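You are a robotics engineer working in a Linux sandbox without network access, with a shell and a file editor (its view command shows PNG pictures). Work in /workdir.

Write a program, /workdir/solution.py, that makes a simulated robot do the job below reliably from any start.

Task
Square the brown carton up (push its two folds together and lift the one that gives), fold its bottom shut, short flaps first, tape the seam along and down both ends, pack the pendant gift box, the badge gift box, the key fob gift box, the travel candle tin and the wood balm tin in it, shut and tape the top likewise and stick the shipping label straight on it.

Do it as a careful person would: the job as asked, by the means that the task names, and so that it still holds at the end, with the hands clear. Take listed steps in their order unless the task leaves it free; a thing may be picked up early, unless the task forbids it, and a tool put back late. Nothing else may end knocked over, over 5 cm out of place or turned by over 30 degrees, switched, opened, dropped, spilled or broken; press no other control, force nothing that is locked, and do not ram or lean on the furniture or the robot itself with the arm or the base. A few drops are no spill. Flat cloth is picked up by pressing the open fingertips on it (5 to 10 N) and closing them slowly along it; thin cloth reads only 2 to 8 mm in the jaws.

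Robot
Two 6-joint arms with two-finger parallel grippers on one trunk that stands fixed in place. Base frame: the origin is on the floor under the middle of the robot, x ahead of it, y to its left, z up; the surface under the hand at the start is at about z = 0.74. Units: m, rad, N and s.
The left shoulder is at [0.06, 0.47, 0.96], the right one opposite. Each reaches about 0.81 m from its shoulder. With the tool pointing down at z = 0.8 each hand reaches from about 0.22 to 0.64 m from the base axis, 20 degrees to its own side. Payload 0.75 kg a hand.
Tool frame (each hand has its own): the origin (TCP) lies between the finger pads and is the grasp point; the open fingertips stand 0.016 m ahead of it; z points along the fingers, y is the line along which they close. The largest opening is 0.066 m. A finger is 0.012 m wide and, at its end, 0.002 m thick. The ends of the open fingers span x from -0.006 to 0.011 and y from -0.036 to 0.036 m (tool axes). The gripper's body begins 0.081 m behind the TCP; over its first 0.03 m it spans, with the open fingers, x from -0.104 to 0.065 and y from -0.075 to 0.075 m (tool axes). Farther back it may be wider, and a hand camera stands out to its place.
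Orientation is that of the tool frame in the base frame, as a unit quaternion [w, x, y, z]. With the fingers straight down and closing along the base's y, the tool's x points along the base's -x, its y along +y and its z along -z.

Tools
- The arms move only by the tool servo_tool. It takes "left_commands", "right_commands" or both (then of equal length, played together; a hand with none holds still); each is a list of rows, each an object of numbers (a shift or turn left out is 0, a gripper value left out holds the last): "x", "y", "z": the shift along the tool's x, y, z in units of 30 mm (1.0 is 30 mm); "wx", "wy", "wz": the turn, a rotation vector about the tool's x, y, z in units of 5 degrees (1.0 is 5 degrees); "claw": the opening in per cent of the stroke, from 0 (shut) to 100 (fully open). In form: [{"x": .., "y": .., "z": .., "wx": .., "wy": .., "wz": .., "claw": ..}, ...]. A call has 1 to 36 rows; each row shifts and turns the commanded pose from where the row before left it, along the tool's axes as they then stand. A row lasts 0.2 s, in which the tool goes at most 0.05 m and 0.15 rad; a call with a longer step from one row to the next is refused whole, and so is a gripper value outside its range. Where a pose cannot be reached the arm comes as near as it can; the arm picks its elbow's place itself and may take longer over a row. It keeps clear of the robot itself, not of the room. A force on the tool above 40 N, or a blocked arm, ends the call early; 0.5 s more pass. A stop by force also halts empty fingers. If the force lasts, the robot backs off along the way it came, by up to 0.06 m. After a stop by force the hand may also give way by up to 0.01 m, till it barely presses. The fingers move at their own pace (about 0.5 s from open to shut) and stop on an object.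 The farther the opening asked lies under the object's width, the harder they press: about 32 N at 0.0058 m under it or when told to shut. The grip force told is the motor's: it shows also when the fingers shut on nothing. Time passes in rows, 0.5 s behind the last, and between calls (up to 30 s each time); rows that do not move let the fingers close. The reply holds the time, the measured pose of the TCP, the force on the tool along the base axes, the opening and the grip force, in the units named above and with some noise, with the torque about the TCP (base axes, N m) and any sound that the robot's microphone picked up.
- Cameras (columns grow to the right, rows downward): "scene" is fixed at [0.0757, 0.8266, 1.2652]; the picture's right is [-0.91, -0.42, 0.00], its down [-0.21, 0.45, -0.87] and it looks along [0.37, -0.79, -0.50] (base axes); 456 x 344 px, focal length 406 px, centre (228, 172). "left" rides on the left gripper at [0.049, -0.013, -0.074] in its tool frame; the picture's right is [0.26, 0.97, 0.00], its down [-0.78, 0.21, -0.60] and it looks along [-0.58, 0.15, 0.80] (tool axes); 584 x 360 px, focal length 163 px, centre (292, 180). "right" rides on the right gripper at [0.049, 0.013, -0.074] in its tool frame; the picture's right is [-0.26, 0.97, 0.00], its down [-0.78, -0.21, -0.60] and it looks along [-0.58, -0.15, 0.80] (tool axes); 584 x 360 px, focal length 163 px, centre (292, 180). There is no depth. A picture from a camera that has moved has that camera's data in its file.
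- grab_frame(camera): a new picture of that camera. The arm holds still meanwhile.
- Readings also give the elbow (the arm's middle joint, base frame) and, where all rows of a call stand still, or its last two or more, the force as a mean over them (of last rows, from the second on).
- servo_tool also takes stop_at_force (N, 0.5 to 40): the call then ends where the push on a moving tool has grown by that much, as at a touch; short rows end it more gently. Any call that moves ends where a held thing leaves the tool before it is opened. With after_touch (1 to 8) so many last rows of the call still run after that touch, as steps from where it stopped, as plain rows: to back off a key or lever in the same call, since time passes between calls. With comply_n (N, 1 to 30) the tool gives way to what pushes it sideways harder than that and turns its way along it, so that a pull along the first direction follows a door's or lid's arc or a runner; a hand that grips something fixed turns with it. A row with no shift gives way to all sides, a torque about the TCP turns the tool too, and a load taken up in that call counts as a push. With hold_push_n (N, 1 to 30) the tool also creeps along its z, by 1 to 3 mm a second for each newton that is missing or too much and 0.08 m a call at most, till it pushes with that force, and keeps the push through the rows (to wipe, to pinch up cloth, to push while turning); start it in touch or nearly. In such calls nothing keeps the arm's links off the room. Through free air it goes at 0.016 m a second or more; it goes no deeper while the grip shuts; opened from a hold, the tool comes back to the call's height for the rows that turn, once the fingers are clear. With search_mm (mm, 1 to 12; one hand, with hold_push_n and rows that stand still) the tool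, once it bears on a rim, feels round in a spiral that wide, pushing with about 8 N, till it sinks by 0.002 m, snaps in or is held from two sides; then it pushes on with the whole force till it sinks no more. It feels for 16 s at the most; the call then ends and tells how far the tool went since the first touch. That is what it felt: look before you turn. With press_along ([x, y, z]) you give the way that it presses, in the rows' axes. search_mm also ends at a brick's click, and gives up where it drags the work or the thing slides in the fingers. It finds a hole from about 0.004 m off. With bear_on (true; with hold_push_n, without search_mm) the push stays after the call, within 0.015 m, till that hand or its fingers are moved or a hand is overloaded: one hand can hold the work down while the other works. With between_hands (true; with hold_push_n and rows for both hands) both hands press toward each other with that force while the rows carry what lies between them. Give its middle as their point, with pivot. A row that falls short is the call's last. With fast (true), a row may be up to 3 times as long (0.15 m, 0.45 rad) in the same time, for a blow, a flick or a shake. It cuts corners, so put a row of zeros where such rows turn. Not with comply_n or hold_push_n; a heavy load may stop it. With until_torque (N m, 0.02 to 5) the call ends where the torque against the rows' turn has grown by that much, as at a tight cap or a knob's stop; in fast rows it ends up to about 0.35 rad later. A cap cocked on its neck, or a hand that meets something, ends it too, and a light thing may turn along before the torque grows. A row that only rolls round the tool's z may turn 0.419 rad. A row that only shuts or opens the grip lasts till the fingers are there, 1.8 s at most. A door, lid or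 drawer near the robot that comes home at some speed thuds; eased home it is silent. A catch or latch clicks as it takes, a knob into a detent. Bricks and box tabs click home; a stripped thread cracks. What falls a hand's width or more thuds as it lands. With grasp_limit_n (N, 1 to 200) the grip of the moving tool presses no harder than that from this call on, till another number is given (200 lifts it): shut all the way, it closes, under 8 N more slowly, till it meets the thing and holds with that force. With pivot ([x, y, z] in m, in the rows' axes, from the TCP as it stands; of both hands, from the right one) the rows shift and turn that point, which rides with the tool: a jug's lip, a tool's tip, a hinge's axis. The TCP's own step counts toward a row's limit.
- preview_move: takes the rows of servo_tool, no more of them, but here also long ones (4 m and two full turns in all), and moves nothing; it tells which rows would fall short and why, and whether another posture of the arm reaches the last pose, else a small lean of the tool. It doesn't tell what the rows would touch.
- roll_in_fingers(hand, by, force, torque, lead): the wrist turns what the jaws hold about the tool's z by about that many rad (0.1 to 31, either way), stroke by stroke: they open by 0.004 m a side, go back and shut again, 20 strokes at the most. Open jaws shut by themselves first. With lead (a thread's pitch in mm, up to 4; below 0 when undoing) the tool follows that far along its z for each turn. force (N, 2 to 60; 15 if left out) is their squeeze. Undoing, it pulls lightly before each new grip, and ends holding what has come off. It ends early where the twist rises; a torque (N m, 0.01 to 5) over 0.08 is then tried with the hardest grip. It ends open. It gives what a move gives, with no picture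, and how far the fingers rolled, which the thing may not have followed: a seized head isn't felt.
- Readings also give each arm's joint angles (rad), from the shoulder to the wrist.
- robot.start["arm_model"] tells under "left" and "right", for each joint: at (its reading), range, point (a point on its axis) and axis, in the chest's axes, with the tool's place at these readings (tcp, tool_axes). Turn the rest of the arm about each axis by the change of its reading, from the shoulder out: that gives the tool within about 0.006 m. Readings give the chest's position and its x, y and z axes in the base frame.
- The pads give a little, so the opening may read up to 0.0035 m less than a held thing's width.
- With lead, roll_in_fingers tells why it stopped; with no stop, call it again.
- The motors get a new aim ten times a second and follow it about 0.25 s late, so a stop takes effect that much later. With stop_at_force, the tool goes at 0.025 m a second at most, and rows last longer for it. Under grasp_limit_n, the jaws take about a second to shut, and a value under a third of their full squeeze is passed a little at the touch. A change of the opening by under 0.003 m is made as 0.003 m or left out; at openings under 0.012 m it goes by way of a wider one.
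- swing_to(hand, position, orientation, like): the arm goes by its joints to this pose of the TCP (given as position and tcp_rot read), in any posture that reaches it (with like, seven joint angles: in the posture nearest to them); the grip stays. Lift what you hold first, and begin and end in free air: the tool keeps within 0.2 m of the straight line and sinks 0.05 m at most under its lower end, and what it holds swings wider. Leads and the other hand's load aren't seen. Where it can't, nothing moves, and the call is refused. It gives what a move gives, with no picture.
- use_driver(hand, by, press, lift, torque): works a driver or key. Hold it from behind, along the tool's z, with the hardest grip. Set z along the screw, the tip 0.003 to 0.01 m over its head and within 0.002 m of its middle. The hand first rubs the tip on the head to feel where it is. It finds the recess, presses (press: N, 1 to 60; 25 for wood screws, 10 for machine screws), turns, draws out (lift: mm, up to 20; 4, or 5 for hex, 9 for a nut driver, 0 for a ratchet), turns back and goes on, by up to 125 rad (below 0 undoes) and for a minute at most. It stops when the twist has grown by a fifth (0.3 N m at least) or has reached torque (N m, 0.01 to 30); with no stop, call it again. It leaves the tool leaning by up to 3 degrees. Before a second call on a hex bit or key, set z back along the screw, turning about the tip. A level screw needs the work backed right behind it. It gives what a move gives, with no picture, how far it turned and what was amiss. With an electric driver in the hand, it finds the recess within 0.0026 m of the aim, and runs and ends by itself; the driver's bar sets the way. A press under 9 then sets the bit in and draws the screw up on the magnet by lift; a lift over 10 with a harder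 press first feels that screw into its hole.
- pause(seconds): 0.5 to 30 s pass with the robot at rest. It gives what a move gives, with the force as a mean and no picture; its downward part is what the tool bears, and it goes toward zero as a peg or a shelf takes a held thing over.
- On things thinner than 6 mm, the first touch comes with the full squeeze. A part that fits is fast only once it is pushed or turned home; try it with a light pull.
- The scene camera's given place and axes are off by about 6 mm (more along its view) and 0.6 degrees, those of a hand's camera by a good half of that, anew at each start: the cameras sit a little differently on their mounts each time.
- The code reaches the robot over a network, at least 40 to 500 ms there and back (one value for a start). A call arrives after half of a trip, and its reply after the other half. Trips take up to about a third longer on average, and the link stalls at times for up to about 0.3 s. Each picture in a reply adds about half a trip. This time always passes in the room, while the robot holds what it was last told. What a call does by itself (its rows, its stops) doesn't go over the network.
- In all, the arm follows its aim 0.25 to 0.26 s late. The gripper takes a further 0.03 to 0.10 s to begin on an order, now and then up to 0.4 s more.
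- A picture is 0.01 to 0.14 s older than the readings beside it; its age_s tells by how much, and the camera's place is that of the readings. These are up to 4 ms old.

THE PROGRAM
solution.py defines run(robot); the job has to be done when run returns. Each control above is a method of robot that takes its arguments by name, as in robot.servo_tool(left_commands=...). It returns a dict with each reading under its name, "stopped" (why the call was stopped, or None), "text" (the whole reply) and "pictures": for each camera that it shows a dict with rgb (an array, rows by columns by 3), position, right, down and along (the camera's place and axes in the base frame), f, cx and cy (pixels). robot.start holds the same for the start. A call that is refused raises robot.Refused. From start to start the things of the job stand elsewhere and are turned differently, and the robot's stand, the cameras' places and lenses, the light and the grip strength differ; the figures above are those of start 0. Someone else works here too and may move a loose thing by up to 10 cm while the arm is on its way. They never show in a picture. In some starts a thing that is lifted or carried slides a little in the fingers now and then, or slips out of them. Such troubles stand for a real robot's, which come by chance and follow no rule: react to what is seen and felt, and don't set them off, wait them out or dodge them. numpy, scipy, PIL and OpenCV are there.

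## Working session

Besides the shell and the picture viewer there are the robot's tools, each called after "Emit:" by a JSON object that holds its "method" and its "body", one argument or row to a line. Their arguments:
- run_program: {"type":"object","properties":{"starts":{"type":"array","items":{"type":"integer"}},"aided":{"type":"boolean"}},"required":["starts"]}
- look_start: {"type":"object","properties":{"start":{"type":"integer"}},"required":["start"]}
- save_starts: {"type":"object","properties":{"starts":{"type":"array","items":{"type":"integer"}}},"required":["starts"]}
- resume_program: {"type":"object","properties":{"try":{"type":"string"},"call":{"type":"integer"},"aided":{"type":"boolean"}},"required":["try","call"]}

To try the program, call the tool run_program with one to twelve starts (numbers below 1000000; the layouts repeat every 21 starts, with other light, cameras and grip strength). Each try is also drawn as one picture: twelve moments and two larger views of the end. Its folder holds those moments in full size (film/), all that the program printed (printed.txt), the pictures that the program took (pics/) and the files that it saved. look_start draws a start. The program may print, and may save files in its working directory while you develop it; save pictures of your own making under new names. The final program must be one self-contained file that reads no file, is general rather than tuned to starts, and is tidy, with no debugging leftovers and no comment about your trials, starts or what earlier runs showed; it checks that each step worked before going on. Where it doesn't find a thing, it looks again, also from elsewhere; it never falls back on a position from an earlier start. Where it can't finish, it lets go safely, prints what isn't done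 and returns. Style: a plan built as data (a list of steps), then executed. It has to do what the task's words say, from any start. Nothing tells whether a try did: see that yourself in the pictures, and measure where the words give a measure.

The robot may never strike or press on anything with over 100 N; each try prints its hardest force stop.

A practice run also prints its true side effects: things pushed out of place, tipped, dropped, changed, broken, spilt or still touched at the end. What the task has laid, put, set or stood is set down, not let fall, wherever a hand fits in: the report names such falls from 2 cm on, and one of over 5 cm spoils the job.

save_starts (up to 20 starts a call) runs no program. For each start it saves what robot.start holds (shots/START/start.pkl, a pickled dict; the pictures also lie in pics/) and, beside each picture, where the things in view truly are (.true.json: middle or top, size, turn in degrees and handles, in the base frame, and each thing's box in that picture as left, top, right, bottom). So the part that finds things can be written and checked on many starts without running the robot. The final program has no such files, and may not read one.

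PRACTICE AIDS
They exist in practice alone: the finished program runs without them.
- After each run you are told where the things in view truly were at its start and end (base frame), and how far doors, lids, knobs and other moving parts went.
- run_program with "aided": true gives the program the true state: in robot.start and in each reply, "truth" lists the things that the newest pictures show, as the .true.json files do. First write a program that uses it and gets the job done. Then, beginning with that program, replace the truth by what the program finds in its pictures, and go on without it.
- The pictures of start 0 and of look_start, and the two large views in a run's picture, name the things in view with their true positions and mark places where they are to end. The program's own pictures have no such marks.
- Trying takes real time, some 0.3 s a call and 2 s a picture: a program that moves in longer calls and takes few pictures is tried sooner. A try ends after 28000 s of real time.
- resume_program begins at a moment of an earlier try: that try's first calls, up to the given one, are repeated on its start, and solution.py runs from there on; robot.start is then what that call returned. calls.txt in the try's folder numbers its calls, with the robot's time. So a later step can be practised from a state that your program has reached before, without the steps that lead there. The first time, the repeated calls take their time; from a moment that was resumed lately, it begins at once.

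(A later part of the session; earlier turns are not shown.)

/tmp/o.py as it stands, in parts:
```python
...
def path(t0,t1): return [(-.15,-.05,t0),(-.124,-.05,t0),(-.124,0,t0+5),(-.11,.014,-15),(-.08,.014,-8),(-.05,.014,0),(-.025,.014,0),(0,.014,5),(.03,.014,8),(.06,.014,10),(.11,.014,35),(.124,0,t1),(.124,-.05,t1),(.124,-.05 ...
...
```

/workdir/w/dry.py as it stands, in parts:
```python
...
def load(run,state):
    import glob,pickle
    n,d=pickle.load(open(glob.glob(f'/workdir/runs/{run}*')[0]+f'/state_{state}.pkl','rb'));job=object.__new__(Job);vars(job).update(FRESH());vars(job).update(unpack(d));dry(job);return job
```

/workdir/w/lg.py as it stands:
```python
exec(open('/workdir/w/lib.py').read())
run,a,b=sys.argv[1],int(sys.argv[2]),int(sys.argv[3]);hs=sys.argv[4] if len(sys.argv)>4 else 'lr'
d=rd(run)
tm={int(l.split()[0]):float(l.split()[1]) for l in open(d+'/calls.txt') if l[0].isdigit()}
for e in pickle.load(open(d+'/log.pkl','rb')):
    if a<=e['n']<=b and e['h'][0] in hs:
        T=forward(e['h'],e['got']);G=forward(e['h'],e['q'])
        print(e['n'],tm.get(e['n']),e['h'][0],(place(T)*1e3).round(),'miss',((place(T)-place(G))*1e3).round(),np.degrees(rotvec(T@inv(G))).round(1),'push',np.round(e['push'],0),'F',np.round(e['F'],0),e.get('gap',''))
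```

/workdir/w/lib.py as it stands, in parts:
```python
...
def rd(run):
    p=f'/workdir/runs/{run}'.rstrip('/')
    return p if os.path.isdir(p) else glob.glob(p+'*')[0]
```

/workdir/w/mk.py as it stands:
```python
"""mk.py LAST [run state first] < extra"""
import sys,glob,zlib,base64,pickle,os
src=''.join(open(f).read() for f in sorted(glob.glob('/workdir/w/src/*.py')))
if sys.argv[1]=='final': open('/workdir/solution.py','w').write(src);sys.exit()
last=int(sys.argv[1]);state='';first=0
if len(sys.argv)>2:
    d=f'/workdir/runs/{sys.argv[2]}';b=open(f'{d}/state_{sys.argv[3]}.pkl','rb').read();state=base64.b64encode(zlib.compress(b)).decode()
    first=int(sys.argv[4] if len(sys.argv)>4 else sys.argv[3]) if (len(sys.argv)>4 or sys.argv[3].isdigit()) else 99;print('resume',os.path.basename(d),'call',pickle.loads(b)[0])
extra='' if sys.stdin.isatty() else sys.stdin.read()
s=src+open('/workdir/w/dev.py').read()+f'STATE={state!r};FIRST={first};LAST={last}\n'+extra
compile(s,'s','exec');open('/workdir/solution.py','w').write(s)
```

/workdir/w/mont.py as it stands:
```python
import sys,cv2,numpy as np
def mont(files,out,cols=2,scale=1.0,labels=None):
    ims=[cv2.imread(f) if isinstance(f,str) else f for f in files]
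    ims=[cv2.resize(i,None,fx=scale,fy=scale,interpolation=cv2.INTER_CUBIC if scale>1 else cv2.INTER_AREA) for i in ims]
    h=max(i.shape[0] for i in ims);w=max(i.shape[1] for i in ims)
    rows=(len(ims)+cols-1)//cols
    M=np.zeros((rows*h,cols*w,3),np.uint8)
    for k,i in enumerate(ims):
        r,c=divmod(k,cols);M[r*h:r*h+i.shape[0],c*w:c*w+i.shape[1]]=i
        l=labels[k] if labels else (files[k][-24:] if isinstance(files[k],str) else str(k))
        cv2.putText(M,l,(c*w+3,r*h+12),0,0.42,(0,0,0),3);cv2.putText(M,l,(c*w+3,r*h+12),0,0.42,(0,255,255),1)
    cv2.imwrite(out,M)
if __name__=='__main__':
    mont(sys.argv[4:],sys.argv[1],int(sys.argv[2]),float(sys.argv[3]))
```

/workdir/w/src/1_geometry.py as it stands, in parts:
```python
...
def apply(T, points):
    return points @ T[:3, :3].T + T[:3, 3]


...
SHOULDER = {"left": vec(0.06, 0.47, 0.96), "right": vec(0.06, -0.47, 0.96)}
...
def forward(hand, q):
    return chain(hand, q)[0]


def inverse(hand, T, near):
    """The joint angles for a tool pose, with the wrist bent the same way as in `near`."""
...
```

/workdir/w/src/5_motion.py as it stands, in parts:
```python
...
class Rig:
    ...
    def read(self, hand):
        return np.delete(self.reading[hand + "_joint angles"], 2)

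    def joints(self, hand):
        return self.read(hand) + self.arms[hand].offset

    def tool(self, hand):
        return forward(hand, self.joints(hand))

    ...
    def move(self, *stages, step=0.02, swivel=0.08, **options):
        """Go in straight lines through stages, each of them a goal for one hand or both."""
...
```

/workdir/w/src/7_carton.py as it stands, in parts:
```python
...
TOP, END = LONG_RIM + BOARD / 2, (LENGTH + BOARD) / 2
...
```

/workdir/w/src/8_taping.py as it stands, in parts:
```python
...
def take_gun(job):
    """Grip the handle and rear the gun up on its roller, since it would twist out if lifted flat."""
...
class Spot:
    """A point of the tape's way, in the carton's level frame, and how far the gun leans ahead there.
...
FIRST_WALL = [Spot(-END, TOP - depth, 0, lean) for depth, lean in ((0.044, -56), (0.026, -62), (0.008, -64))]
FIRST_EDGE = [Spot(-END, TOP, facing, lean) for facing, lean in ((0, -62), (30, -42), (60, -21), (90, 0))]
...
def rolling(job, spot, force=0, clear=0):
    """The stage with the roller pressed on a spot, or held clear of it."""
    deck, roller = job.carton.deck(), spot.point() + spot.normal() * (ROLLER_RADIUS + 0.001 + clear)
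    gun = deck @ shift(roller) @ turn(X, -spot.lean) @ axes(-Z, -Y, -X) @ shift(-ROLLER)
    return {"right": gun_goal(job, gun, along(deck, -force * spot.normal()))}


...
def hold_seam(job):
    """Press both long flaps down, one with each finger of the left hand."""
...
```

View /workdir/runs/102_start12/film.png

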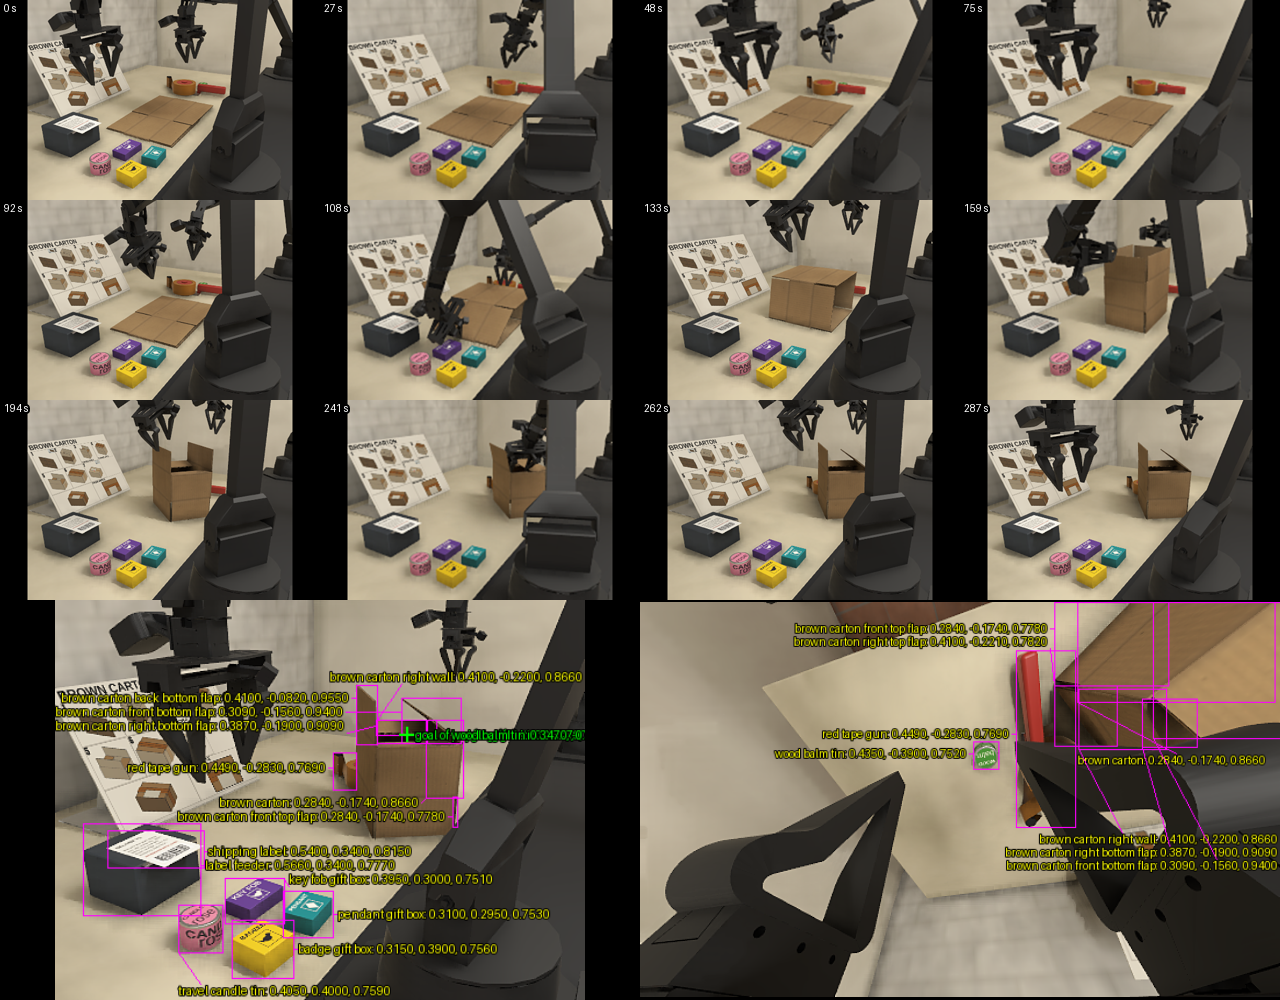

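View /workdir/runs/102_start22/film.png

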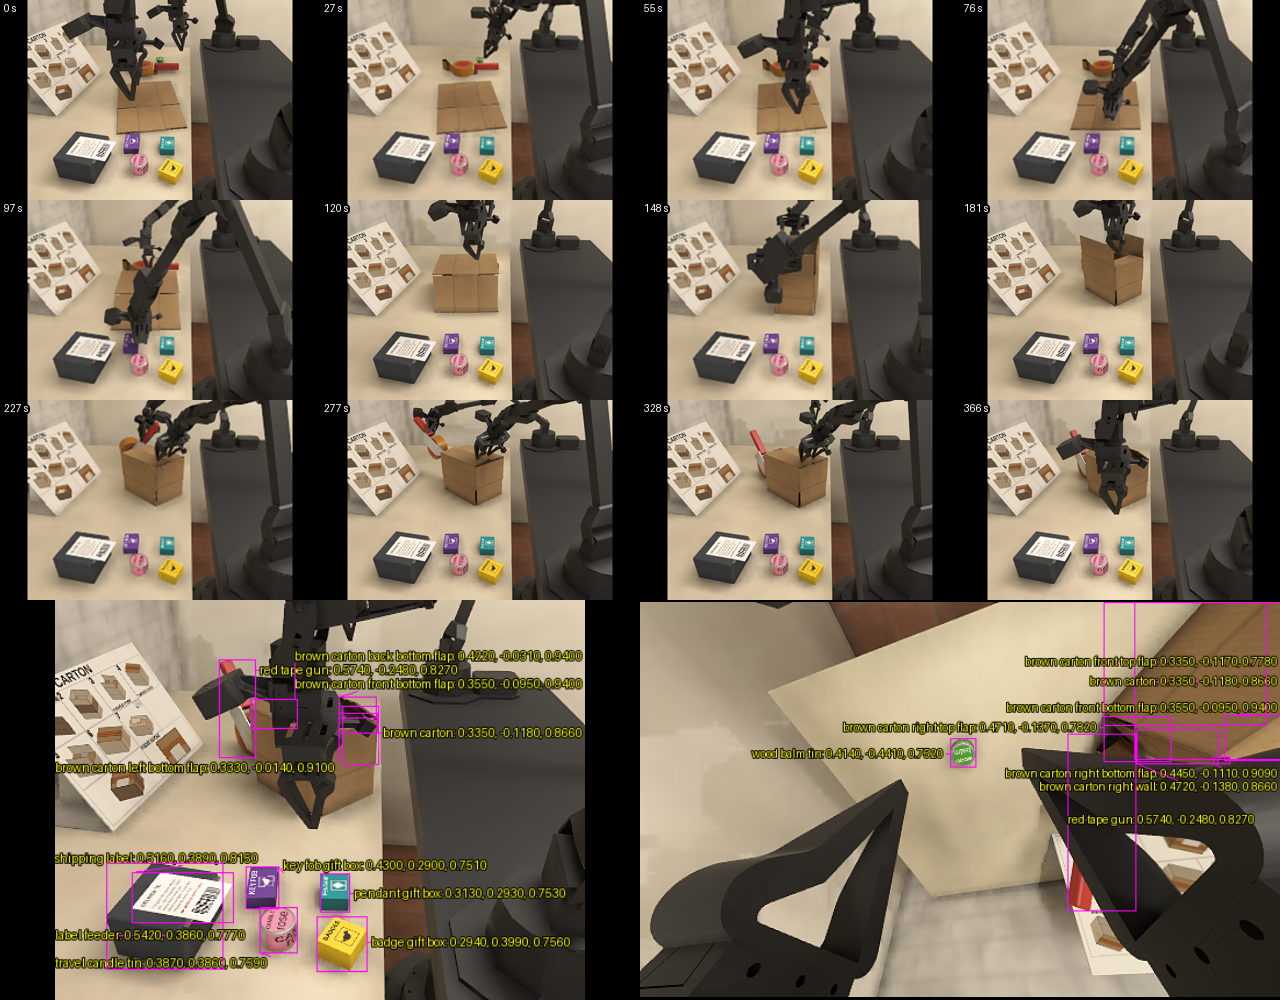

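```bash
cd /workdir; python3 - <<'E'
import pickle
for run,a,b in (('102_start9',103,145),('102_start11',103,113),('102_start11',475,484),('102_start31',487,497),('102_start3',100,108)):
    print(run,[(e['n'],e['h'][0],e['gap'],e['gf']) for e in pickle.load(open(f'runs/{run}/log.pkl','rb')) if a<=e['n']<=b and 5<e['gap']<50])
E
python3 w/lg.py 102_start12 108 131; python3 w/lg.py 102_start31 120 131
```

```text
102_start9 [(108, 'l', 27.0, 1.4), (108, 'r', 26.0, 2.5), (109, 'l', 11.0, 3.5), (109, 'r', 8.5, 13.5), (136, 'l', 26.7, 1.9), (136, 'r', 25.7, 2.2), (137, 'l', 8.5, 12.1), (137, 'r', 8.5, 11.2), (138, 'l', 15.8, 2.3), (138, 'r', 13.8, 2.2), (139, 'l', 14.0, 2.9), (139, 'r', 14.0, 2.7)]
102_start11 [(108, 'l', 25.1, 2.2), (108, 'r', 25.9, 3.6), (109, 'l', 7.8, 16.4), (109, 'r', 7.8, 16.0), (110, 'l', 14.0, 3.1), (110, 'r', 13.8, 2.6), (111, 'l', 14.0, 2.7), (111, 'r', 13.8, 3.0)]
102_start11 [(480, 'l', 26.7, 1.6), (480, 'r', 25.4, 2.8), (481, 'l', 7.8, 13.9), (481, 'r', 10.8, 3.4)]
102_start31 [(492, 'l', 26.5, 1.0), (492, 'r', 26.3, 2.0), (493, 'l', 7.9, 21.3), (493, 'r', 7.9, 22.9), (494, 'l', 15.8, 2.5), (494, 'r', 13.7, 3.1), (495, 'l', 14.0, 3.1), (495, 'r', 13.5, 2.9)]
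102_start3 [(102, 'l', 26.6, 2.7), (102, 'r', 27.0, 2.1), (103, 'l', 8.4, 16.4), (103, 'r', 8.0, 19.5), (104, 'l', 14.8, 2.7), (104, 'r', 13.7, 2.8), (105, 'l', 14.8, 2.7), (105, 'r', 13.7, 2.4)]
108 193.6 l [ 352.  171. 1045.] miss [-1.  1.  0.] [-0.5 -0.  -0.1] push [0. 0. 0.] F [ 5. -5.  1.] 65.9
108 193.6 r [ 354. -261. 1046.] miss [1. 0. 1.] [ 0.3  0.  -0. ] push [0. 0. 0.] F [6. 3. 1.] 65.9
112 197.4 l [ 483.   14. 1025.] miss [-1.  2.  3.] [-0.5  0.   0.1] push [0. 0. 0.] F [ 2. -1.  3.] 0.0
112 197.4 r [ 345. -165. 1025.] miss [ 1. -1. -2.] [-0.1 -0.   0.4] push [0. 0. 0.] F [-0.  1.  4.] 0.0
113 198.4 l [474.   4. 993.] miss [-2.  1.  4.] [-0.4  0.   0.3] push [0. 0. 0.] F [ 1. -1.  3.] 0.0
113 198.4 r [ 354. -155.  993.] miss [ 1. -1. -1.] [-0.   0.1  0.3] push [0. 0. 0.] F [-0. -0.  3.] 0.0
114 199.3 l [474.   3. 990.] miss [-2. -0.  1.] [-0.2  0.  -0.3] push [0. 0. 0.] F [-8.  6. -1.] 0.0
114 199.3 r [ 353. -155.  995.] miss [ 1. -1.  1.] [ 0.  -0.3 -0.3] push [0. 0. 0.] F [ 6.  5. -0.] 0.0
115 200.2 l [475.   3. 989.] miss [-1. -0. -0.] [ 0.2  0.1 -0.2] push [0. 0. 0.] F [-7.  6. -0.] 0.0
115 200.2 r [ 351. -154.  991.] miss [-1. -0. -3.] [-0.2  0.3  0.1] push [0. 0. 0.] F [-3. -2. -1.] 0.0
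116 201.0 r [ 351. -153.  993.] miss [-1.  1. -1.] [-0.   0.3  0.2] push [0. 0. 0.] F [-1.  1. -3.] 0.0
117 203.5 l [452. -26. 975.] miss [ 9.  6. -5.] [0.6 0.2 0.8] push [-3. -4. -4.] F [5. 4. 5.] 0.0
117 203.5 r [ 387. -118.  984.] miss [ 2.  1. -0.] [ 0. -0. -0.] push [ 3.  4. -4.] F [-8. -6.  2.] 0.0
118 206.2 l [427. -44. 905.] miss [ -1.   5. -25.] [ 2.4  1.1 -0.3] push [ -0.  -0. -10.] F [-0.  0.  2.] 0.0
118 206.2 r [ 398. -104.  923.] miss [ -3.  -3. -12.] [-1.1  0.7  0.6] push [  0.   0. -10.] F [2. 2. 5.] 0.0
119 208.8 l [ 442.  -37. 1017.] miss [ 2.  0. -1.] [-0.2 -0.   0.2] push [0. 0. 0.] F [ 0. -1. -4.] 0.0
119 208.8 r [ 389. -114. 1026.] miss [0. 0. 3.] [ 0.3 -0.   0.1] push [0. 0. 0.] F [ 1.  0. -4.] 0.0
120 211.3 l [ 351.  170. 1046.] miss [-2.  0.  1.] [-0.3 -0.2 -0. ] push [0. 0. 0.] F [ 5. -3.  1.] 65.9
120 211.3 r [ 354. -261. 1045.] miss [1. 0. 0.] [ 0.  -0.1  0.2] push [0. 0. 0.] F [5. 2. 1.] 65.7
124 214.7 l [ 309.  -68. 1036.] miss [-5.  2.  3.] [-0.3 -0.2 -0.6] push [0. 0. 0.] F [-3.  8. -2.] 59.0
125 216.0 l [311. -68. 996.] miss [-2.  1.  2.] [-0.5 -0.1 -0.1] push [0. 0. 0.] F [ 1. -2.  3.] 59.0
126 216.8 l [314. -68. 994.] miss [1. 1. 1.] [-0.  -0.2 -0.2] push [0. 0. 0.] F [-3.  8. -1.] 59.0
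127 217.7 l [315. -69. 993.] miss [ 1.  1. -0.] [0.  0.1 0.1] push [0. 0. 0.] F [-3.  8. -2.] 59.0
128 218.6 l [314. -69. 994.] miss [ 0. -0.  0.] [-0.3  0.3  0.4] push [0. 0. 0.] F [-2.  6. -2.] 59.0
129 221.1 l [315. -66. 926.] miss [ 2.  3. -9.] [0.9 0.7 0.9] push [  0.   0. -22.] F [ 2. -3. 28.] 57.3
130 228.1 r [ 429. -322.  879.] miss [ 26. -12.  25.] [  8.9  -2.7 -12.5] push [0. 0. 0.] F [13. -5. 25.] 65.3
121 194.1 l [ 482.   12. 1025.] miss [-1. -1.  3.] [-0.2  0.  -0.3] push [0. 0. 0.] F [ 0. -0.  3.] 0.0
121 194.1 r [ 343. -165. 1025.] miss [-1. -0. -2.] [-0.2  0.2  0.2] push [0. 0. 0.] F [ 1. -0.  3.] 0.0
122 195.1 l [473.   3. 991.] miss [-1. -1.  2.] [-0.   0.2 -0.2] push [0. 0. 0.] F [1. 0. 2.] 0.0
122 195.1 r [ 352. -156.  992.] miss [-0. -0. -1.] [ 0.1  0.4 -0.2] push [0. 0. 0.] F [ 0. -0.  3.] 0.0
123 196.0 l [474.   3. 988.] miss [-0. -0. -1.] [0.  0.  0.2] push [0. 0. 0.] F [ 0. -0.  3.] 0.0
123 196.0 r [ 351. -156.  990.] miss [-1. -1. -4.] [-0.6  0.1  0.2] push [0. 0. 0.] F [ 0.  0. -2.] 0.0
124 196.8 r [ 352. -154.  999.] miss [-0.  1.  5.] [ 0.6 -0.4 -0. ] push [0. 0. 0.] F [ 1.  0. -4.] 0.0
125 197.6 r [ 351. -155.  992.] miss [-1.  0. -2.] [-0.2  0.1  0.1] push [0. 0. 0.] F [0. 1. 3.] 0.0
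126 200.0 l [444. -30. 977.] miss [ 2.  3. -3.] [0.2 0.5 0.4] push [-3. -4. -4.] F [4. 4. 5.] 0.0
126 200.0 r [ 385. -120.  982.] miss [ 0. -1. -3.] [-0.2  0.  -0.1] push [ 3.  4. -4.] F [-6. -6.  3.] 0.0
127 202.6 l [425. -50. 930.] miss [-1.  0. -0.] [0.  0.1 0.1] push [ -0.  -0. -10.] F [-1. -0. 14.] 0.0
127 202.6 r [ 401. -103.  934.] miss [ 1. -1. -1.] [ 0.2 -0.1 -0.2] push [  0.   0. -10.] F [ 4.  2. 17.] 0.0
128 205.2 l [ 440.  -37. 1018.] miss [ 2.  0. -0.] [-0.2  0.2  0.4] push [0. 0. 0.] F [ 1. -2. -3.] 0.0
128 205.2 r [ 387. -114. 1023.] miss [-1.  1.  0.] [ 0.1 -0.1  0.1] push [0. 0. 0.] F [ 0.  2. -4.] 0.0
129 207.8 l [ 353.  170. 1047.] miss [-0.  1.  2.] [-0.1  0.2 -0.1] push [0. 0. 0.] F [ 6. -4.  0.] 65.9
129 207.8 r [ 351. -262. 1045.] miss [-2. -1.  0.] [0.1 0.  0.1] push [0. 0. 0.] F [6. 3. 0.] 65.9
```

```bash
cd /workdir; python3 w/lg.py 102_start22 75 86; python3 w/lg.py 102_start22 140 150 r;python3 w/lg.py 102_start22 170 200 r; sed -n 174,200p runs/102_start22/calls.txt | tr '\n' ';'
```

```text
75 124.7 l [375. 131. 953.] miss [-3.  0.  1.] [-0.2  0.3 -0.4] push [0. 0. 0.] F [ 2. -1.  2.] 61.9
75 124.7 r [ 410. -192.  967.] miss [-1.  1. -1.] [-0.   0.3  0.3] push [0. 0. 0.] F [2. 1. 2.] 61.9
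76 126.7 l [378. 110. 843.] miss [-2. -0.  1.] [-0.5  0.3  0.1] push [0. 0. 0.] F [-4.  3.  4.] 61.9
76 126.7 r [ 412. -171.  871.] miss [ 2.  2. 13.] [ 1.4 -0.7  0.1] push [0. 0. 0.] F [-8. -5. 19.] 61.9
77 127.5 l [380. 110. 841.] miss [-0.  0. -1.] [-0.1 -0.2 -0.3] push [0. 0. 0.] F [-3.  2. -0.] 61.9
77 127.5 r [ 412. -171.  870.] miss [ 3.  2. 12.] [ 1.4 -0.8  0.1] push [0. 0. 0.] F [-4. -4. 32.] 61.9
81 131.2 r [ 411. -171.  870.] miss [ 2.  2. 12.] [ 1.4 -1.4  0.3] push [0. 0. 0.] F [-3. -1. 21.] 61.9
82 131.9 r [ 411. -171.  870.] miss [ 2.  2. 12.] [ 1.4 -1.5  0.3] push [0. 0. 0.] F [-3.  0. 30.] 61.9
83 133.6 l [384.  99. 843.] miss [3. 3. 1.] [-0.3  0.3  0.4] push [  1. -10.   0.] F [-3. 14. -1.] 61.6
83 133.6 r [ 415. -161.  870.] miss [ 7. -3. 12.] [ 1.1 -0.  -0.8] push [-1. 10.  0.] F [ -8. -17.  29.] 61.2
84 140.3 l [407. 126. 941.] miss [-2. -2.  2.] [-0.4 -0.4 -0.5] push [  0. -10.   0.] F [-5. 12.  2.] 61.9
84 140.3 r [ 425. -132.  928.] miss [ -0.  -4. -11.] [-1.   0.4 -0. ] push [-0. 10.  0.] F [ -5. -13.   3.] 61.9
85 141.4 l [407. 126. 915.] miss [-2. -2.  2.] [-0.6 -0.2 -0.6] push [  0. -10.   0.] F [-5. 13.  3.] 61.9
85 141.4 r [ 426. -131.  903.] miss [ 1. -3. -9.] [-1.2  0.6 -0.2] push [ 0. 10.  0.] F [ -6. -13.   2.] 61.9
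86 142.8 l [410. 129. 902.] miss [1. 1. 4.] [-0.7  0.2 -0.1] push [  0. -10.   0.] F [-5. 14.  5.] 61.9
86 142.8 r [ 427. -129.  895.] miss [ 2. -1. -4.] [-0.1  0.9 -0.4] push [ 0. 10.  0.] F [ -4. -12.   6.] 61.9
140 232.1 r [ 573. -202. 1141.] miss [ 1. -1.  5.] [ 0.3 -0.6 -0.5] push [0. 0. 0.] F [-7. -3. -7.] 21.7
141 235.3 r [ 664. -276.  956.] miss [2. 0. 5.] [-0.7 -0.4 -0.2] push [0. 0. 0.] F [-14.   0.  -4.] 21.7
142 236.3 r [ 649. -265.  918.] miss [ -0.  -0. -32.] [-0.6  3.2 -0.4] push [0. 0. 0.] F [ 35.   1. -15.] 21.7
144 237.3 r [ 650. -265.  927.] miss [  1.  -0. -26.] [-0.3  2.5 -0.6] push [0. 0. 0.] F [  6.   1. -11.] 21.7
145 238.1 r [ 650. -264.  934.] miss [  1.   0. -19.] [-0.1  1.8  0.2] push [0. 0. 0.] F [ 24.   1. -17.] 21.7
149 241.8 r [ 649. -264.  948.] miss [ 0.  0. -5.] [-0.   0.4  0.1] push [0. 0. 0.] F [17.  2. -7.] 21.7
150 242.5 r [ 649. -264.  952.] miss [-0.  0. -1.] [ 0.2  0.2 -0.2] push [0. 0. 0.] F [17.  0. -7.] 21.7
170 259.5 r [ 653. -269.  955.] miss [ 3. -4. -9.] [ 0.2  0.8 -0.5] push [-1.  1.  0.] F [18.  0. -8.] 21.7
171 260.5 r [ 652. -268.  963.] miss [ 2. -3. -6.] [ 0.2  0.2 -0.3] push [-2.  1.  0.] F [ 2. -2. -8.] 21.7
172 261.2 r [ 653. -268.  963.] miss [ 3. -3. -6.] [ 0.2  0.1 -0.3] push [-2.  2.  0.] F [20. -2. -8.] 21.7
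173 262.0 r [ 652. -268.  963.] miss [ 2. -3. -6.] [ 0.2  0.1 -0.3] push [-2.  2.  0.] F [20. -2. -8.] 21.7
174 262.8 r [ 652. -269.  964.] miss [ 2. -4. -6.] [ 0.2  0.1 -0.4] push [-3.  3.  0.] F [ 3. -2. -9.] 21.7
175 263.9 r [ 657. -270.  969.] miss [ 1.  0. -1.] [ 0.1  0.3 -0.3] push [0. 0. 0.] F [-14.   0.  -3.] 21.7
197 285.2 r [ 653. -270.  955.] miss [ 1. -3. -1.] [-0.2  0.2 -0.2] push [0. 0. 0.] F [-5. -1. -1.] 65.7
198 286.0 r [ 650. -280.  956.] miss [-1.  1. -5.] [-0.2  0.5 -0. ] push [0. 0. 0.] F [15. -0. -2.] 65.7
199 287.2 r [ 652. -282.  997.] miss [ 0. -1. -3.] [-0.2  0.2  0. ] push [0. 0. 0.] F [ 7.  0. -2.] 65.7
174 262.8 s servo_tool;175 263.9 s servo_tool;176 265.3 s servo_tool;177 266.1 s swing_to;178 266.9 s swing_to;179 268.4 s servo_tool;180 269.2 s swing_to;181 270.2 s swing_to;182 271.6 s servo_tool;183 272.4 s swing_to;184 273.2 s swing_to;185 274.8 s servo_tool;186 275.8 s swing_to;187 276.6 s swing_to;188 276.6 s grab_frame;189 277.5 s swing_to;190 278.4 s servo_tool;191 279.2 s servo_tool;192 280.4 s servo_tool;193 281.4 s servo_tool;194 283.2 s swing_to;195 283.3 s grab_frame;196 284.2 s swing_to;197 285.2 s servo_tool;198 286.0 s servo_tool;199 287.2 s servo_tool;200 289.4 s swing_to;
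```

```bash
cd /workdir; cat > /tmp/j.py <<'E'
exec(open('/workdir/w/lib.py').read())
run,a,b=sys.argv[1],int(sys.argv[2]),int(sys.argv[3])
for e in pickle.load(open(rd(run)+'/log.pkl','rb')):
    if a<=e['n']<=b and e['h']=='right':
        print(e['n'],'q',e['q'].round(2),'got-q',((e['got']-e['q'])*1e3).round().astype(int)[1:5],'sent-got',((e['sent']-e['got'])*1e3).round().astype(int)[1:5],'sl',e['slack'].round(1)[1:5],'F',np.round(e['F']).astype(int))
E
python3 /tmp/j.py 102_start22 139 175; echo; python3 /tmp/j.py 102_start31 148 156; sed -n 60,177p w/src/1_geometry.py
```

```text
140 q [ 0.34  0.25  1.26  0.58  0.85 -0.74] got-q [-5 -3 -4 -9] sent-got [-16 -18   1 -11] sl [ 1. -1. -1. -1.] F [-7 -3 -7]
141 q [ 0.01  0.96  0.83  1.27  1.34 -0.65] got-q [ -6 -14 -14  -3] sent-got [-19  -4  32   4] sl [ 1. -1.  1.  1.] F [-14   0  -4]
142 q [ 0.03  0.9   0.95  1.29  1.31 -0.71] got-q [51  0 -7 -8] sent-got [-102   -1   24    1] sl [-1.  1.  1. -1.] F [ 35   1 -15]
144 q [ 0.03  0.91  0.92  1.27  1.32 -0.68] got-q [ 40   3  -2 -10] sent-got [-65 -20  11  11] sl [ 1. -1. -1.  1.] F [  6   1 -11]
145 q [ 0.03  0.91  0.92  1.27  1.32 -0.68] got-q [ 40 -18  -4   5] sent-got [-119   -1   17    4] sl [-1.  -1.  -0.2  1. ] F [ 24   1 -17]
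149 q [ 0.03  0.91  0.92  1.27  1.32 -0.68] got-q [11 -6 -1  2] sent-got [-60   4  25  -2] sl [-1.  1.  1. -1.] F [17  2 -7]
150 q [ 0.03  0.91  0.92  1.27  1.32 -0.68] got-q [-2  8  5 -3] sent-got [-55  -6  19   1] sl [-1.  1.  1. -1.] F [17  0 -7]
151 q [ 0.04  0.88  0.97  1.27  1.31 -0.7 ] got-q [ 2 -6  2 -3] sent-got [-58   8  23   3] sl [-1.  1.  1. -1.] F [17 -1 -7]
152 q [ 0.04  0.88  0.97  1.27  1.31 -0.7 ] got-q [ 0  1  2 -5] sent-got [-54   2  24  10] sl [-0.9  1.   1.  -0.1] F [15 -3 -7]
153 q [ 0.04  0.88  0.97  1.27  1.31 -0.7 ] got-q [-3  9  5 -3] sent-got [-53  -5  21  14] sl [-1.  1.  1.  1.] F [12 -3 -8]
154 q [ 0.03  0.91  0.92  1.27  1.33 -0.68] got-q [-18  12   7  -3] sent-got [-12 -27  10   9] sl [ 1. -1. -1.  1.] F [-13  -1  -3]
155 q [ 0.02  0.97  0.83  1.31  1.38 -0.58] got-q [-21  11  -1  -4] sent-got [-10 -25  27  11] sl [ 1. -1.  1.  1.] F [-14  -1  -3]
157 q [ 0.02  0.98  0.82  1.3   1.39 -0.58] got-q [-16   5   5   0] sent-got [-15 -19  12   6] sl [ 1. -1. -1.  1.] F [-7  0 -2]
158 q [ 0.02  0.98  0.82  1.3   1.39 -0.58] got-q [-5  0 -6  0] sent-got [-15 -18  20   5] sl [ 1.  -1.  -1.   0.8] F [-14   0  -4]
159 q [ 0.02  0.98  0.82  1.3   1.39 -0.58] got-q [-5  0  0  0] sent-got [-11 -18  26   4] sl [ 1.  -1.   1.   0.7] F [-1  0 -2]
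160 q [ 0.02  0.98  0.82  1.3   1.39 -0.58] got-q [ 2 -4  0  0] sent-got [-15 -15  25   3] sl [ 1.  -1.   0.9  0.5] F [-8  0 -2]
161 q [ 0.03  0.95  0.88  1.31  1.38 -0.6 ] got-q [11  9  1 -7] sent-got [-49 -11  25   6] sl [-1.  1.  1. -1.] F [19 -1 -7]
162 q [ 0.03  0.94  0.88  1.31  1.38 -0.59] got-q [13  7  5 -5] sent-got [-52 -24  18  13] sl [-1. -1. -0.  1.] F [  5   0 -10]
163 q [ 0.03  0.94  0.87  1.31  1.38 -0.59] got-q [15  7  4 -4] sent-got [-53 -23  18  14] sl [-1.  -1.  -0.3  1. ] F [  5  -2 -10]
164 q [ 0.03  0.94  0.87  1.31  1.38 -0.59] got-q [13  8  4 -5] sent-got [-51 -25  16  14] sl [-1.  -1.  -0.6  1. ] F [10 -2 -9]
165 q [ 0.03  0.94  0.87  1.31  1.38 -0.59] got-q [10  7  4 -5] sent-got [-45 -19  19  15] sl [-0.7 -0.4 -0.2  1. ] F [13 -2 -7]
166 q [ 0.02  0.97  0.81  1.3   1.4  -0.56] got-q [-1  3  3 -1] sent-got [-12 -22  15   6] sl [ 1. -1. -1.  1.] F [-11  -1  -3]
167 q [ 0.01  0.99  0.78  1.32  1.42 -0.52] got-q [ 2  2 -2  1] sent-got [-15 -20  28   4] sl [ 1. -1.  1.  1.] F [-15   0  -3]
169 q [ 0.01  0.99  0.77  1.32  1.42 -0.52] got-q [ 4 -2  1  2] sent-got [-17 -17  25   2] sl [ 1.  -1.   0.8  1. ] F [-15   0  -3]
170 q [ 0.02  0.96  0.83  1.32  1.4  -0.55] got-q [ 25 -16   3   0] sent-got [-64  14  23  -2] sl [-1.  1.  1. -1.] F [18  0 -8]
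171 q [ 0.02  0.95  0.83  1.32  1.41 -0.54] got-q [16 -8  5  0] sent-got [-54  -9  20   8] sl [-1.  -1.   0.3  1. ] F [ 2 -2 -8]
172 q [ 0.02  0.95  0.83  1.32  1.41 -0.54] got-q [ 17 -10   5   0] sent-got [-55  -7  21   9] sl [-1.  -1.   0.5  1. ] F [20 -2 -8]
173 q [ 0.02  0.95  0.83  1.32  1.41 -0.54] got-q [16 -7  5 -1] sent-got [-54  -9  20   9] sl [-1.  -1.   0.4  1. ] F [20 -2 -8]
174 q [ 0.02  0.95  0.83  1.32  1.41 -0.53] got-q [14 -5  5 -1] sent-got [-53 -10  22  11] sl [-1.  -0.9  0.7  1. ] F [ 3 -2 -9]
175 q [ 0.01  0.98  0.76  1.31  1.42 -0.5 ] got-q [ 6 -5  3 -3] sent-got [-19 -13  16   7] sl [ 1. -1. -1.  1.] F [-14   0  -3]

148 q [ 0.09  0.23  1.8   0.84  1.06 -2.74] got-q [-1  3  4 -4] sent-got [-41 -21   7   6] sl [-1. -1. -1.  1.] F [ 1  0 -9]
150 q [ 0.34  0.21  1.33  0.55  0.81 -0.7 ] got-q [ -5   7  13 -10] sent-got [-16 -28  -6  -6] sl [ 1. -1. -1. -1.] F [-4 -2 -5]
151 q [-0.01  0.87  1.01  1.29  1.3  -0.73] got-q [-11  13   6  -3] sent-got [-13 -29  22   9] sl [ 1. -1.  1.  1.] F [-11   1  -3]
152 q [ 0.01  0.82  1.1   1.31  1.27 -0.78] got-q [ 0 10  5  1] sent-got [-50 -10  22  -2] sl [-1.  1.  1. -1.] F [13 -1 -7]
154 q [ 0.01  0.83  1.08  1.29  1.29 -0.76] got-q [-9  8  5 -1] sent-got [-15 -25  14   8] sl [ 1. -1. -1.  1.] F [-11   2  -3]
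155 q [ 0.01  0.83  1.08  1.29  1.29 -0.76] got-q [-4  4  3 -1] sent-got [-13 -26  12   8] sl [ 1. -1. -1.  1.] F [-11   0  -4]
156 q [ 0.02  0.81  1.13  1.3   1.27 -0.78] got-q [14 -6  4  0] sent-got [-56   1  20   1] sl [-1.  1.  1. -1.] F [14 -1 -7]


def spin(w):
    """The turn by a rotation vector (rad)."""
    T = np.eye(4)
    T[:3, :3] = cv2.Rodrigues(np.asarray(w, float))[0]
    return T


def turn(axis, angle):
    return spin(axis * np.radians(angle))


def turn_about(point, axis, angle):
    return shift(point) @ turn(axis, angle) @ shift(-point)


def axes(x, y, z):
    T = np.eye(4)
    T[:3, :3] = np.column_stack([x, y, z])
    return T


def pointing(z, x):
    """Axes with this z, and with their x as near as can be to this x."""
    z = unit(z)
    x = unit(x - z * (x @ z))
    return axes(x, np.cross(z, x), z)


def place(T):
    return T[:3, 3].copy()


def attitude(T):
    return shift(-place(T)) @ T


def apply(T, points):
    return points @ T[:3, :3].T + T[:3, 3]


def along(T, v):
    return T[:3, :3] @ v


def rotvec(T):
    return Rotation.from_matrix(T[:3, :3]).as_rotvec()


def nudge(x):
    """The pose made of a shift and a rotation vector."""
    return shift(x[:3]) @ spin(x[3:6])


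def slide(T, x):
    """T shifted on the table by x[0] and x[1] and turned by x[2] about its own middle."""
    return shift(x[0], x[1], 0) @ turn_about(place(T), Z, x[2]) @ T


def blend(A, B, t):
    return shift((1 - t) * place(A) + t * place(B)) @ attitude(A) @ spin(t * rotvec(inv(A) @ B))


def apart(A, B):
    """Distance (m) and angle (rad) between two poses."""
    return norm(place(A) - place(B)), norm(rotvec(inv(A) @ B))


DOWN = axes(-X, Y, -Z)


# ---------------------------------------------------------------- kinematics

SHOULDER = {"left": vec(0.06, 0.47, 0.96), "right": vec(0.06, -0.47, 0.96)}
JOINT_SIGN = {"left": vec(-1, 1, 1, -1, 1, -1), "right": np.ones(6)}
JOINT_LOW = vec(-3.054, -1.815, 0.035, -3.054, -1.833, -3.054)
JOINT_HIGH = vec(3.054, 1.222, 3.107, 3.054, 2.199, 3.054)
UPPER_ARM, FOREARM, HAND = vec(0.06, 0, 0.3), 0.3, 0.2
FLANGE = axes(-Z, Y, X)


def chain(hand, q):
    """The tool's pose, and a point on each joint's axis with that axis."""
    T, points, lines = shift(SHOULDER[hand]), [], []
    links = (0 * X, UPPER_ARM, X * FOREARM, 0 * X, 0 * X, X * HAND)
    angles = q * JOINT_SIGN[hand] - vec(0, 0, np.pi / 2, 0, 0, 0)
    for axis, angle, link, sign in zip((Z, Y, Y, X, Y, X), angles, links, JOINT_SIGN[hand]):
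        points.append(T[:3, 3])
        lines.append(along(T, axis) * sign)
        T = T @ spin(axis * angle) @ shift(link)
    return T @ FLANGE, np.array(points), np.array(lines)


def forward(hand, q):
    return chain(hand, q)[0]


def inverse(hand, T, near):
    """The joint angles for a tool pose, with the wrist bent the same way as in `near`."""
    wrist = apply(T, -Z * HAND) - SHOULDER[hand]
    upper, lean = norm(UPPER_ARM), np.arctan2(UPPER_ARM[0], UPPER_ARM[2])
    bend = np.arccos(np.clip((wrist @ wrist - upper**2 - FOREARM**2) / (2 * upper * FOREARM), -1, 0.97))
    dip = np.arctan2(-wrist[2], norm(wrist[:2]))
    pitch = dip - np.arctan2(FOREARM * np.sin(bend), upper + FOREARM * np.cos(bend))
    yaw = np.arctan2(wrist[1], wrist[0])
    M = inv(spin(Z * yaw) @ spin(Y * (pitch + bend))) @ T @ inv(FLANGE)
    s = 1 if near[4] > 0 else -1
    return JOINT_SIGN[hand] * vec(
        yaw, pitch + np.pi / 2 - lean, bend + lean, np.arctan2(s * M[1, 0], -s * M[2, 0]),
        s * np.arccos(np.clip(M[0, 0], -1, 1)), np.arctan2(s * M[0, 1], s * M[0, 2]))


def torques(hand, q, point, force):
    """The joint torques that a force at a point of the tool frame makes."""
    T, points, lines = chain(hand, q)
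    return np.cross(lines, apply(T, point) - points) @ force
```

```bash
cd /workdir; cat > /tmp/k.py <<'E'
exec(open('/workdir/w/lib.py').read())
R=[]
for d in sorted(glob.glob('/workdir/runs/*')):
    n=int(os.path.basename(d)[:3])
    if n<85 or not os.path.exists(d+'/log.pkl'): continue
    L=[e for e in pickle.load(open(d+'/log.pkl','rb')) if e['h']=='right' and 'sent' in e]
    for p,e in zip(L,L[1:]):
        if e['w']>0 and norm(e['push'])<.1:
            W=apply(forward('right',e['got']),-Z*.2)-SHOULDER['right']
            R.append((os.path.basename(d),e['n'],norm(W),e['got'][1],(e['sent']-e['got'])[1]*1e3,(e['got']-p['got'])[1]*1e3,e['slack'][1],norm(e['F']),e['got'][0]))
A=np.array([r[2:] for r in R])
for lo in np.arange(.4,.6,.02):
    m=(A[:,0]>lo)&(A[:,0]<=lo+.02)
    up=m&(A[:,3]<-8);dn=m&(A[:,3]>8)
    if up.sum() and dn.sum(): print('%.2f'%lo,m.sum(),'up',np.percentile(A[up,2],[0,10,50,90]).round(),'down',np.percentile(A[dn,2],[10,50,90]).round(),'min all',A[m,2].min().round(),'Fmax',A[m,5].max().round())
for r in R:
    if r[4]<-75: print(r[0],r[1],np.round(r[2:],2))
E
python3 /tmp/k.py; grep -h STOP runs/{089,090,100,102}*/printed.txt | grep -c 'force on'
```

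```text
0.40 73 up [-43. -43. -21.  -9.] down [-17. -10.  -8.] min all -43.0 Fmax 11.0
0.42 44 up [-54. -47. -41. -32.] down [-13. -13. -13.] min all -54.0 Fmax 11.0
0.44 88 up [-48. -46. -45. -24.] down [-14. -13.  -9.] min all -48.0 Fmax 12.0
0.46 94 up [-53. -50. -46. -38.] down [-31. -15. -12.] min all -53.0 Fmax 12.0
0.48 187 up [-54. -52. -45. -18.] down [-15. -13. -11.] min all -54.0 Fmax 13.0
0.50 147 up [-57. -53. -47. -15.] down [-17. -13.  -7.] min all -57.0 Fmax 14.0
0.52 168 up [-65. -54. -40. -12.] down [-18. -14.  -9.] min all -65.0 Fmax 17.0
0.54 631 up [-88. -58. -51. -14.] down [-20. -15.  -7.] min all -96.0 Fmax 33.0
0.56 344 up [-105.  -89.  -56.  -46.] down [-23. -16.  -8.] min all -157.0 Fmax 39.0
0.58 54 up [-103.  -95.  -63.  -59.] down [-24. -15. -10.] min all -103.0 Fmax 32.0
090_start6 485 [  0.56   1.03 -82.49  -5.    -1.    27.29   0.02]
100_start12 155 [  0.56   0.91 -87.83  -9.    -1.    29.65   0.02]
100_start3 157 [  0.56   0.93 -95.63  -3.    -1.    33.24   0.03]
100_start9 173 [  0.58   1.01 -97.72 -19.    -1.    38.34   0.02]
100_start9 177 [  0.58   1.01 -81.84   0.    -1.    19.58   0.02]
100_start9 178 [  0.58   1.01 -87.62  -2.    -1.    32.16   0.02]
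101_start9 173 [   0.58    1.01 -104.66  -16.     -1.     38.98    0.02]
101_start9 175 [  0.58   1.02 -98.47  10.     0.12  12.77   0.02]
101_start9 176 [   0.58    1.02 -157.32    2.     -1.     29.76    0.02]
101_start9 180 [   0.58    1.02 -102.89   -9.     -1.     30.24    0.02]
102_start22 142 [   0.56    0.95 -101.61   -7.     -1.     38.39    0.03]
102_start22 145 [   0.57    0.95 -118.74    0.     -1.     29.41    0.03]
37
```

```bash
cd /workdir; cat > /tmp/e6.py <<'E'
def sh(job,tag):
    rig=job.rig;a=rig.arms['right'];g=rig.joints('right');s=inverse('right',a.sent,a.q)+a.offset
    print('  ',rig.robot.n,tag,'r%.3f'%norm(apply(rig.tool('right'),-Z*.2)-SHOULDER['right']),'q2 %.3f'%g[1],'err %.0f'%((g-a.q)[1]*1e3),'s-g %.0f'%((s-g)[1]*1e3),np.round(rig.reading['right_wrist_force']))
def extra(job):
    rig=job.rig;waiting=Spot(-END - 0.06, TOP + 0.02, 90, 0)
    hold_seam(job);take_gun(job)
    print('tilt',np.degrees(np.arcsin(job.gun_in_tool[2,0])))
    rig.move(rolling(job, waiting), step=0.025)
    for step,sw in ((.003,.008),(.006,.014),(.01,.02),(.02,.035)):
        print('STEP',step)
        try:
            rig.move(rolling(job, FIRST_WALL[0], clear=0.035), step=0.025);sh(job,'down')
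            rig.move(rolling(job, FIRST_WALL[0], clear=0.018), step=step,swivel=sw);sh(job,'in')
            rig.move(rolling(job, FIRST_WALL[2], clear=0.018), step=step,swivel=sw);sh(job,'up')
            for spot in FIRST_EDGE[:2]:
                rig.move(rolling(job, spot, clear=0.018), step=step, swivel=sw);sh(job,'edge')
            rig.move(*[rolling(job, spot, clear=0.018) for spot in FIRST_EDGE[2:]], swivel=.035);sh(job,'top')
        except Blocked: print('blocked');sh(job,'b')
        rig.move(rolling(job, waiting), step=0.004,swivel=.012)
E
python3 w/mk.py 4 102_start22 5 < /tmp/e6.py; sed -n 1,60p w/src/3_things.py
```

```text
resume 102_start22 call 121

# ---------------------------------------------------------------- the things

# The carton's frame lies in its middle: x along the seam, y across it, z from bottom to top.
LENGTH, WIDTH, HEIGHT, BOARD, FLAP = 0.22, 0.15, 0.101, 0.0035, 0.075
LYING = axes(Y, Z, X)
LONG, SHORT = (0, 2), (1, 3)


@dataclass
class Carton:
    pose: np.ndarray
    squared: float = 2
    flaps: dict = field(default_factory=dict)

    def boards(self):
        """Corners of the walls and flaps; flaps maps (end, wall) to the angle it is folded in by."""
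        rise = WIDTH * vec(-cos(self.squared), sin(self.squared), 0)
        ring = [vec(-LENGTH / 2, -WIDTH / 2, 0), vec(LENGTH / 2, -WIDTH / 2, 0)]
        ring += [ring[1] + rise, ring[0] + rise]
        boards = []
        for wall in range(4):
            a, b = ring[wall], ring[(wall + 1) % 4]
            half, short = norm(b - a) / 2, wall % 2
            T = self.pose @ shift((a + b) / 2) @ turn(Z, heading(b - a))
            thick = (-BOARD / 2, BOARD / 2) if short else (-BOARD + 0.0005, 0.0005)
            hinge, inset = (0.0475, 0.004) if short else (0.051, 0.0035)
            boards.append(apply(T, block((-half, half), thick, (-HEIGHT / 2, HEIGHT / 2))))
            for end in (-1, 1):
                F = T @ shift(0, sum(thick) / 2, end * hinge) @ turn(X, -end * self.flaps.get((end, wall), 0))
                boards.append(apply(F, block((inset - half, half - inset), (-BOARD / 2, BOARD / 2), (0, end * FLAP))))
        return boards

    def corners(self):
        return np.vstack(self.boards())

    def deck(self):
        """Level axes in the carton's middle, with y along the seam and to the robot's left."""
        return shift(apply(self.pose, -X * WIDTH / 2 * cos(self.squared))) @ turn(Z, heading(self.pose[:3, 0]) - 90)

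    def upper_end(self):
        return 1 if self.pose[2, 2] > 0 else -1

    def long_flaps(self):
        return np.array([self.flaps.get((self.upper_end(), wall), 0) for wall in LONG])

    def folded(self, walls, angle):
        """The carton with the upper flaps of these walls at this angle."""
        return replace(self, flaps={**self.flaps, **{(self.upper_end(), wall): angle for wall in walls}})


CARTON = Shape("card", [(board, CUBE_EDGES) for board in Carton(np.eye(4)).boards()])
FLAT_MIDDLE = shift(-WIDTH / 2, -WIDTH / 2 - 0.003, 0)
FLAT = Shape("card", [(board, CUBE_EDGES) for board in Carton(LYING @ inv(FLAT_MIDDLE)).boards()])
FLAT_YAWS = range(-75, 76, 3)


def flat_carton(on_table):
    """The flat carton with the middle of its outline at this pose."""
    return Carton(on_table @ LYING @ inv(FLAT_MIDDLE))
```

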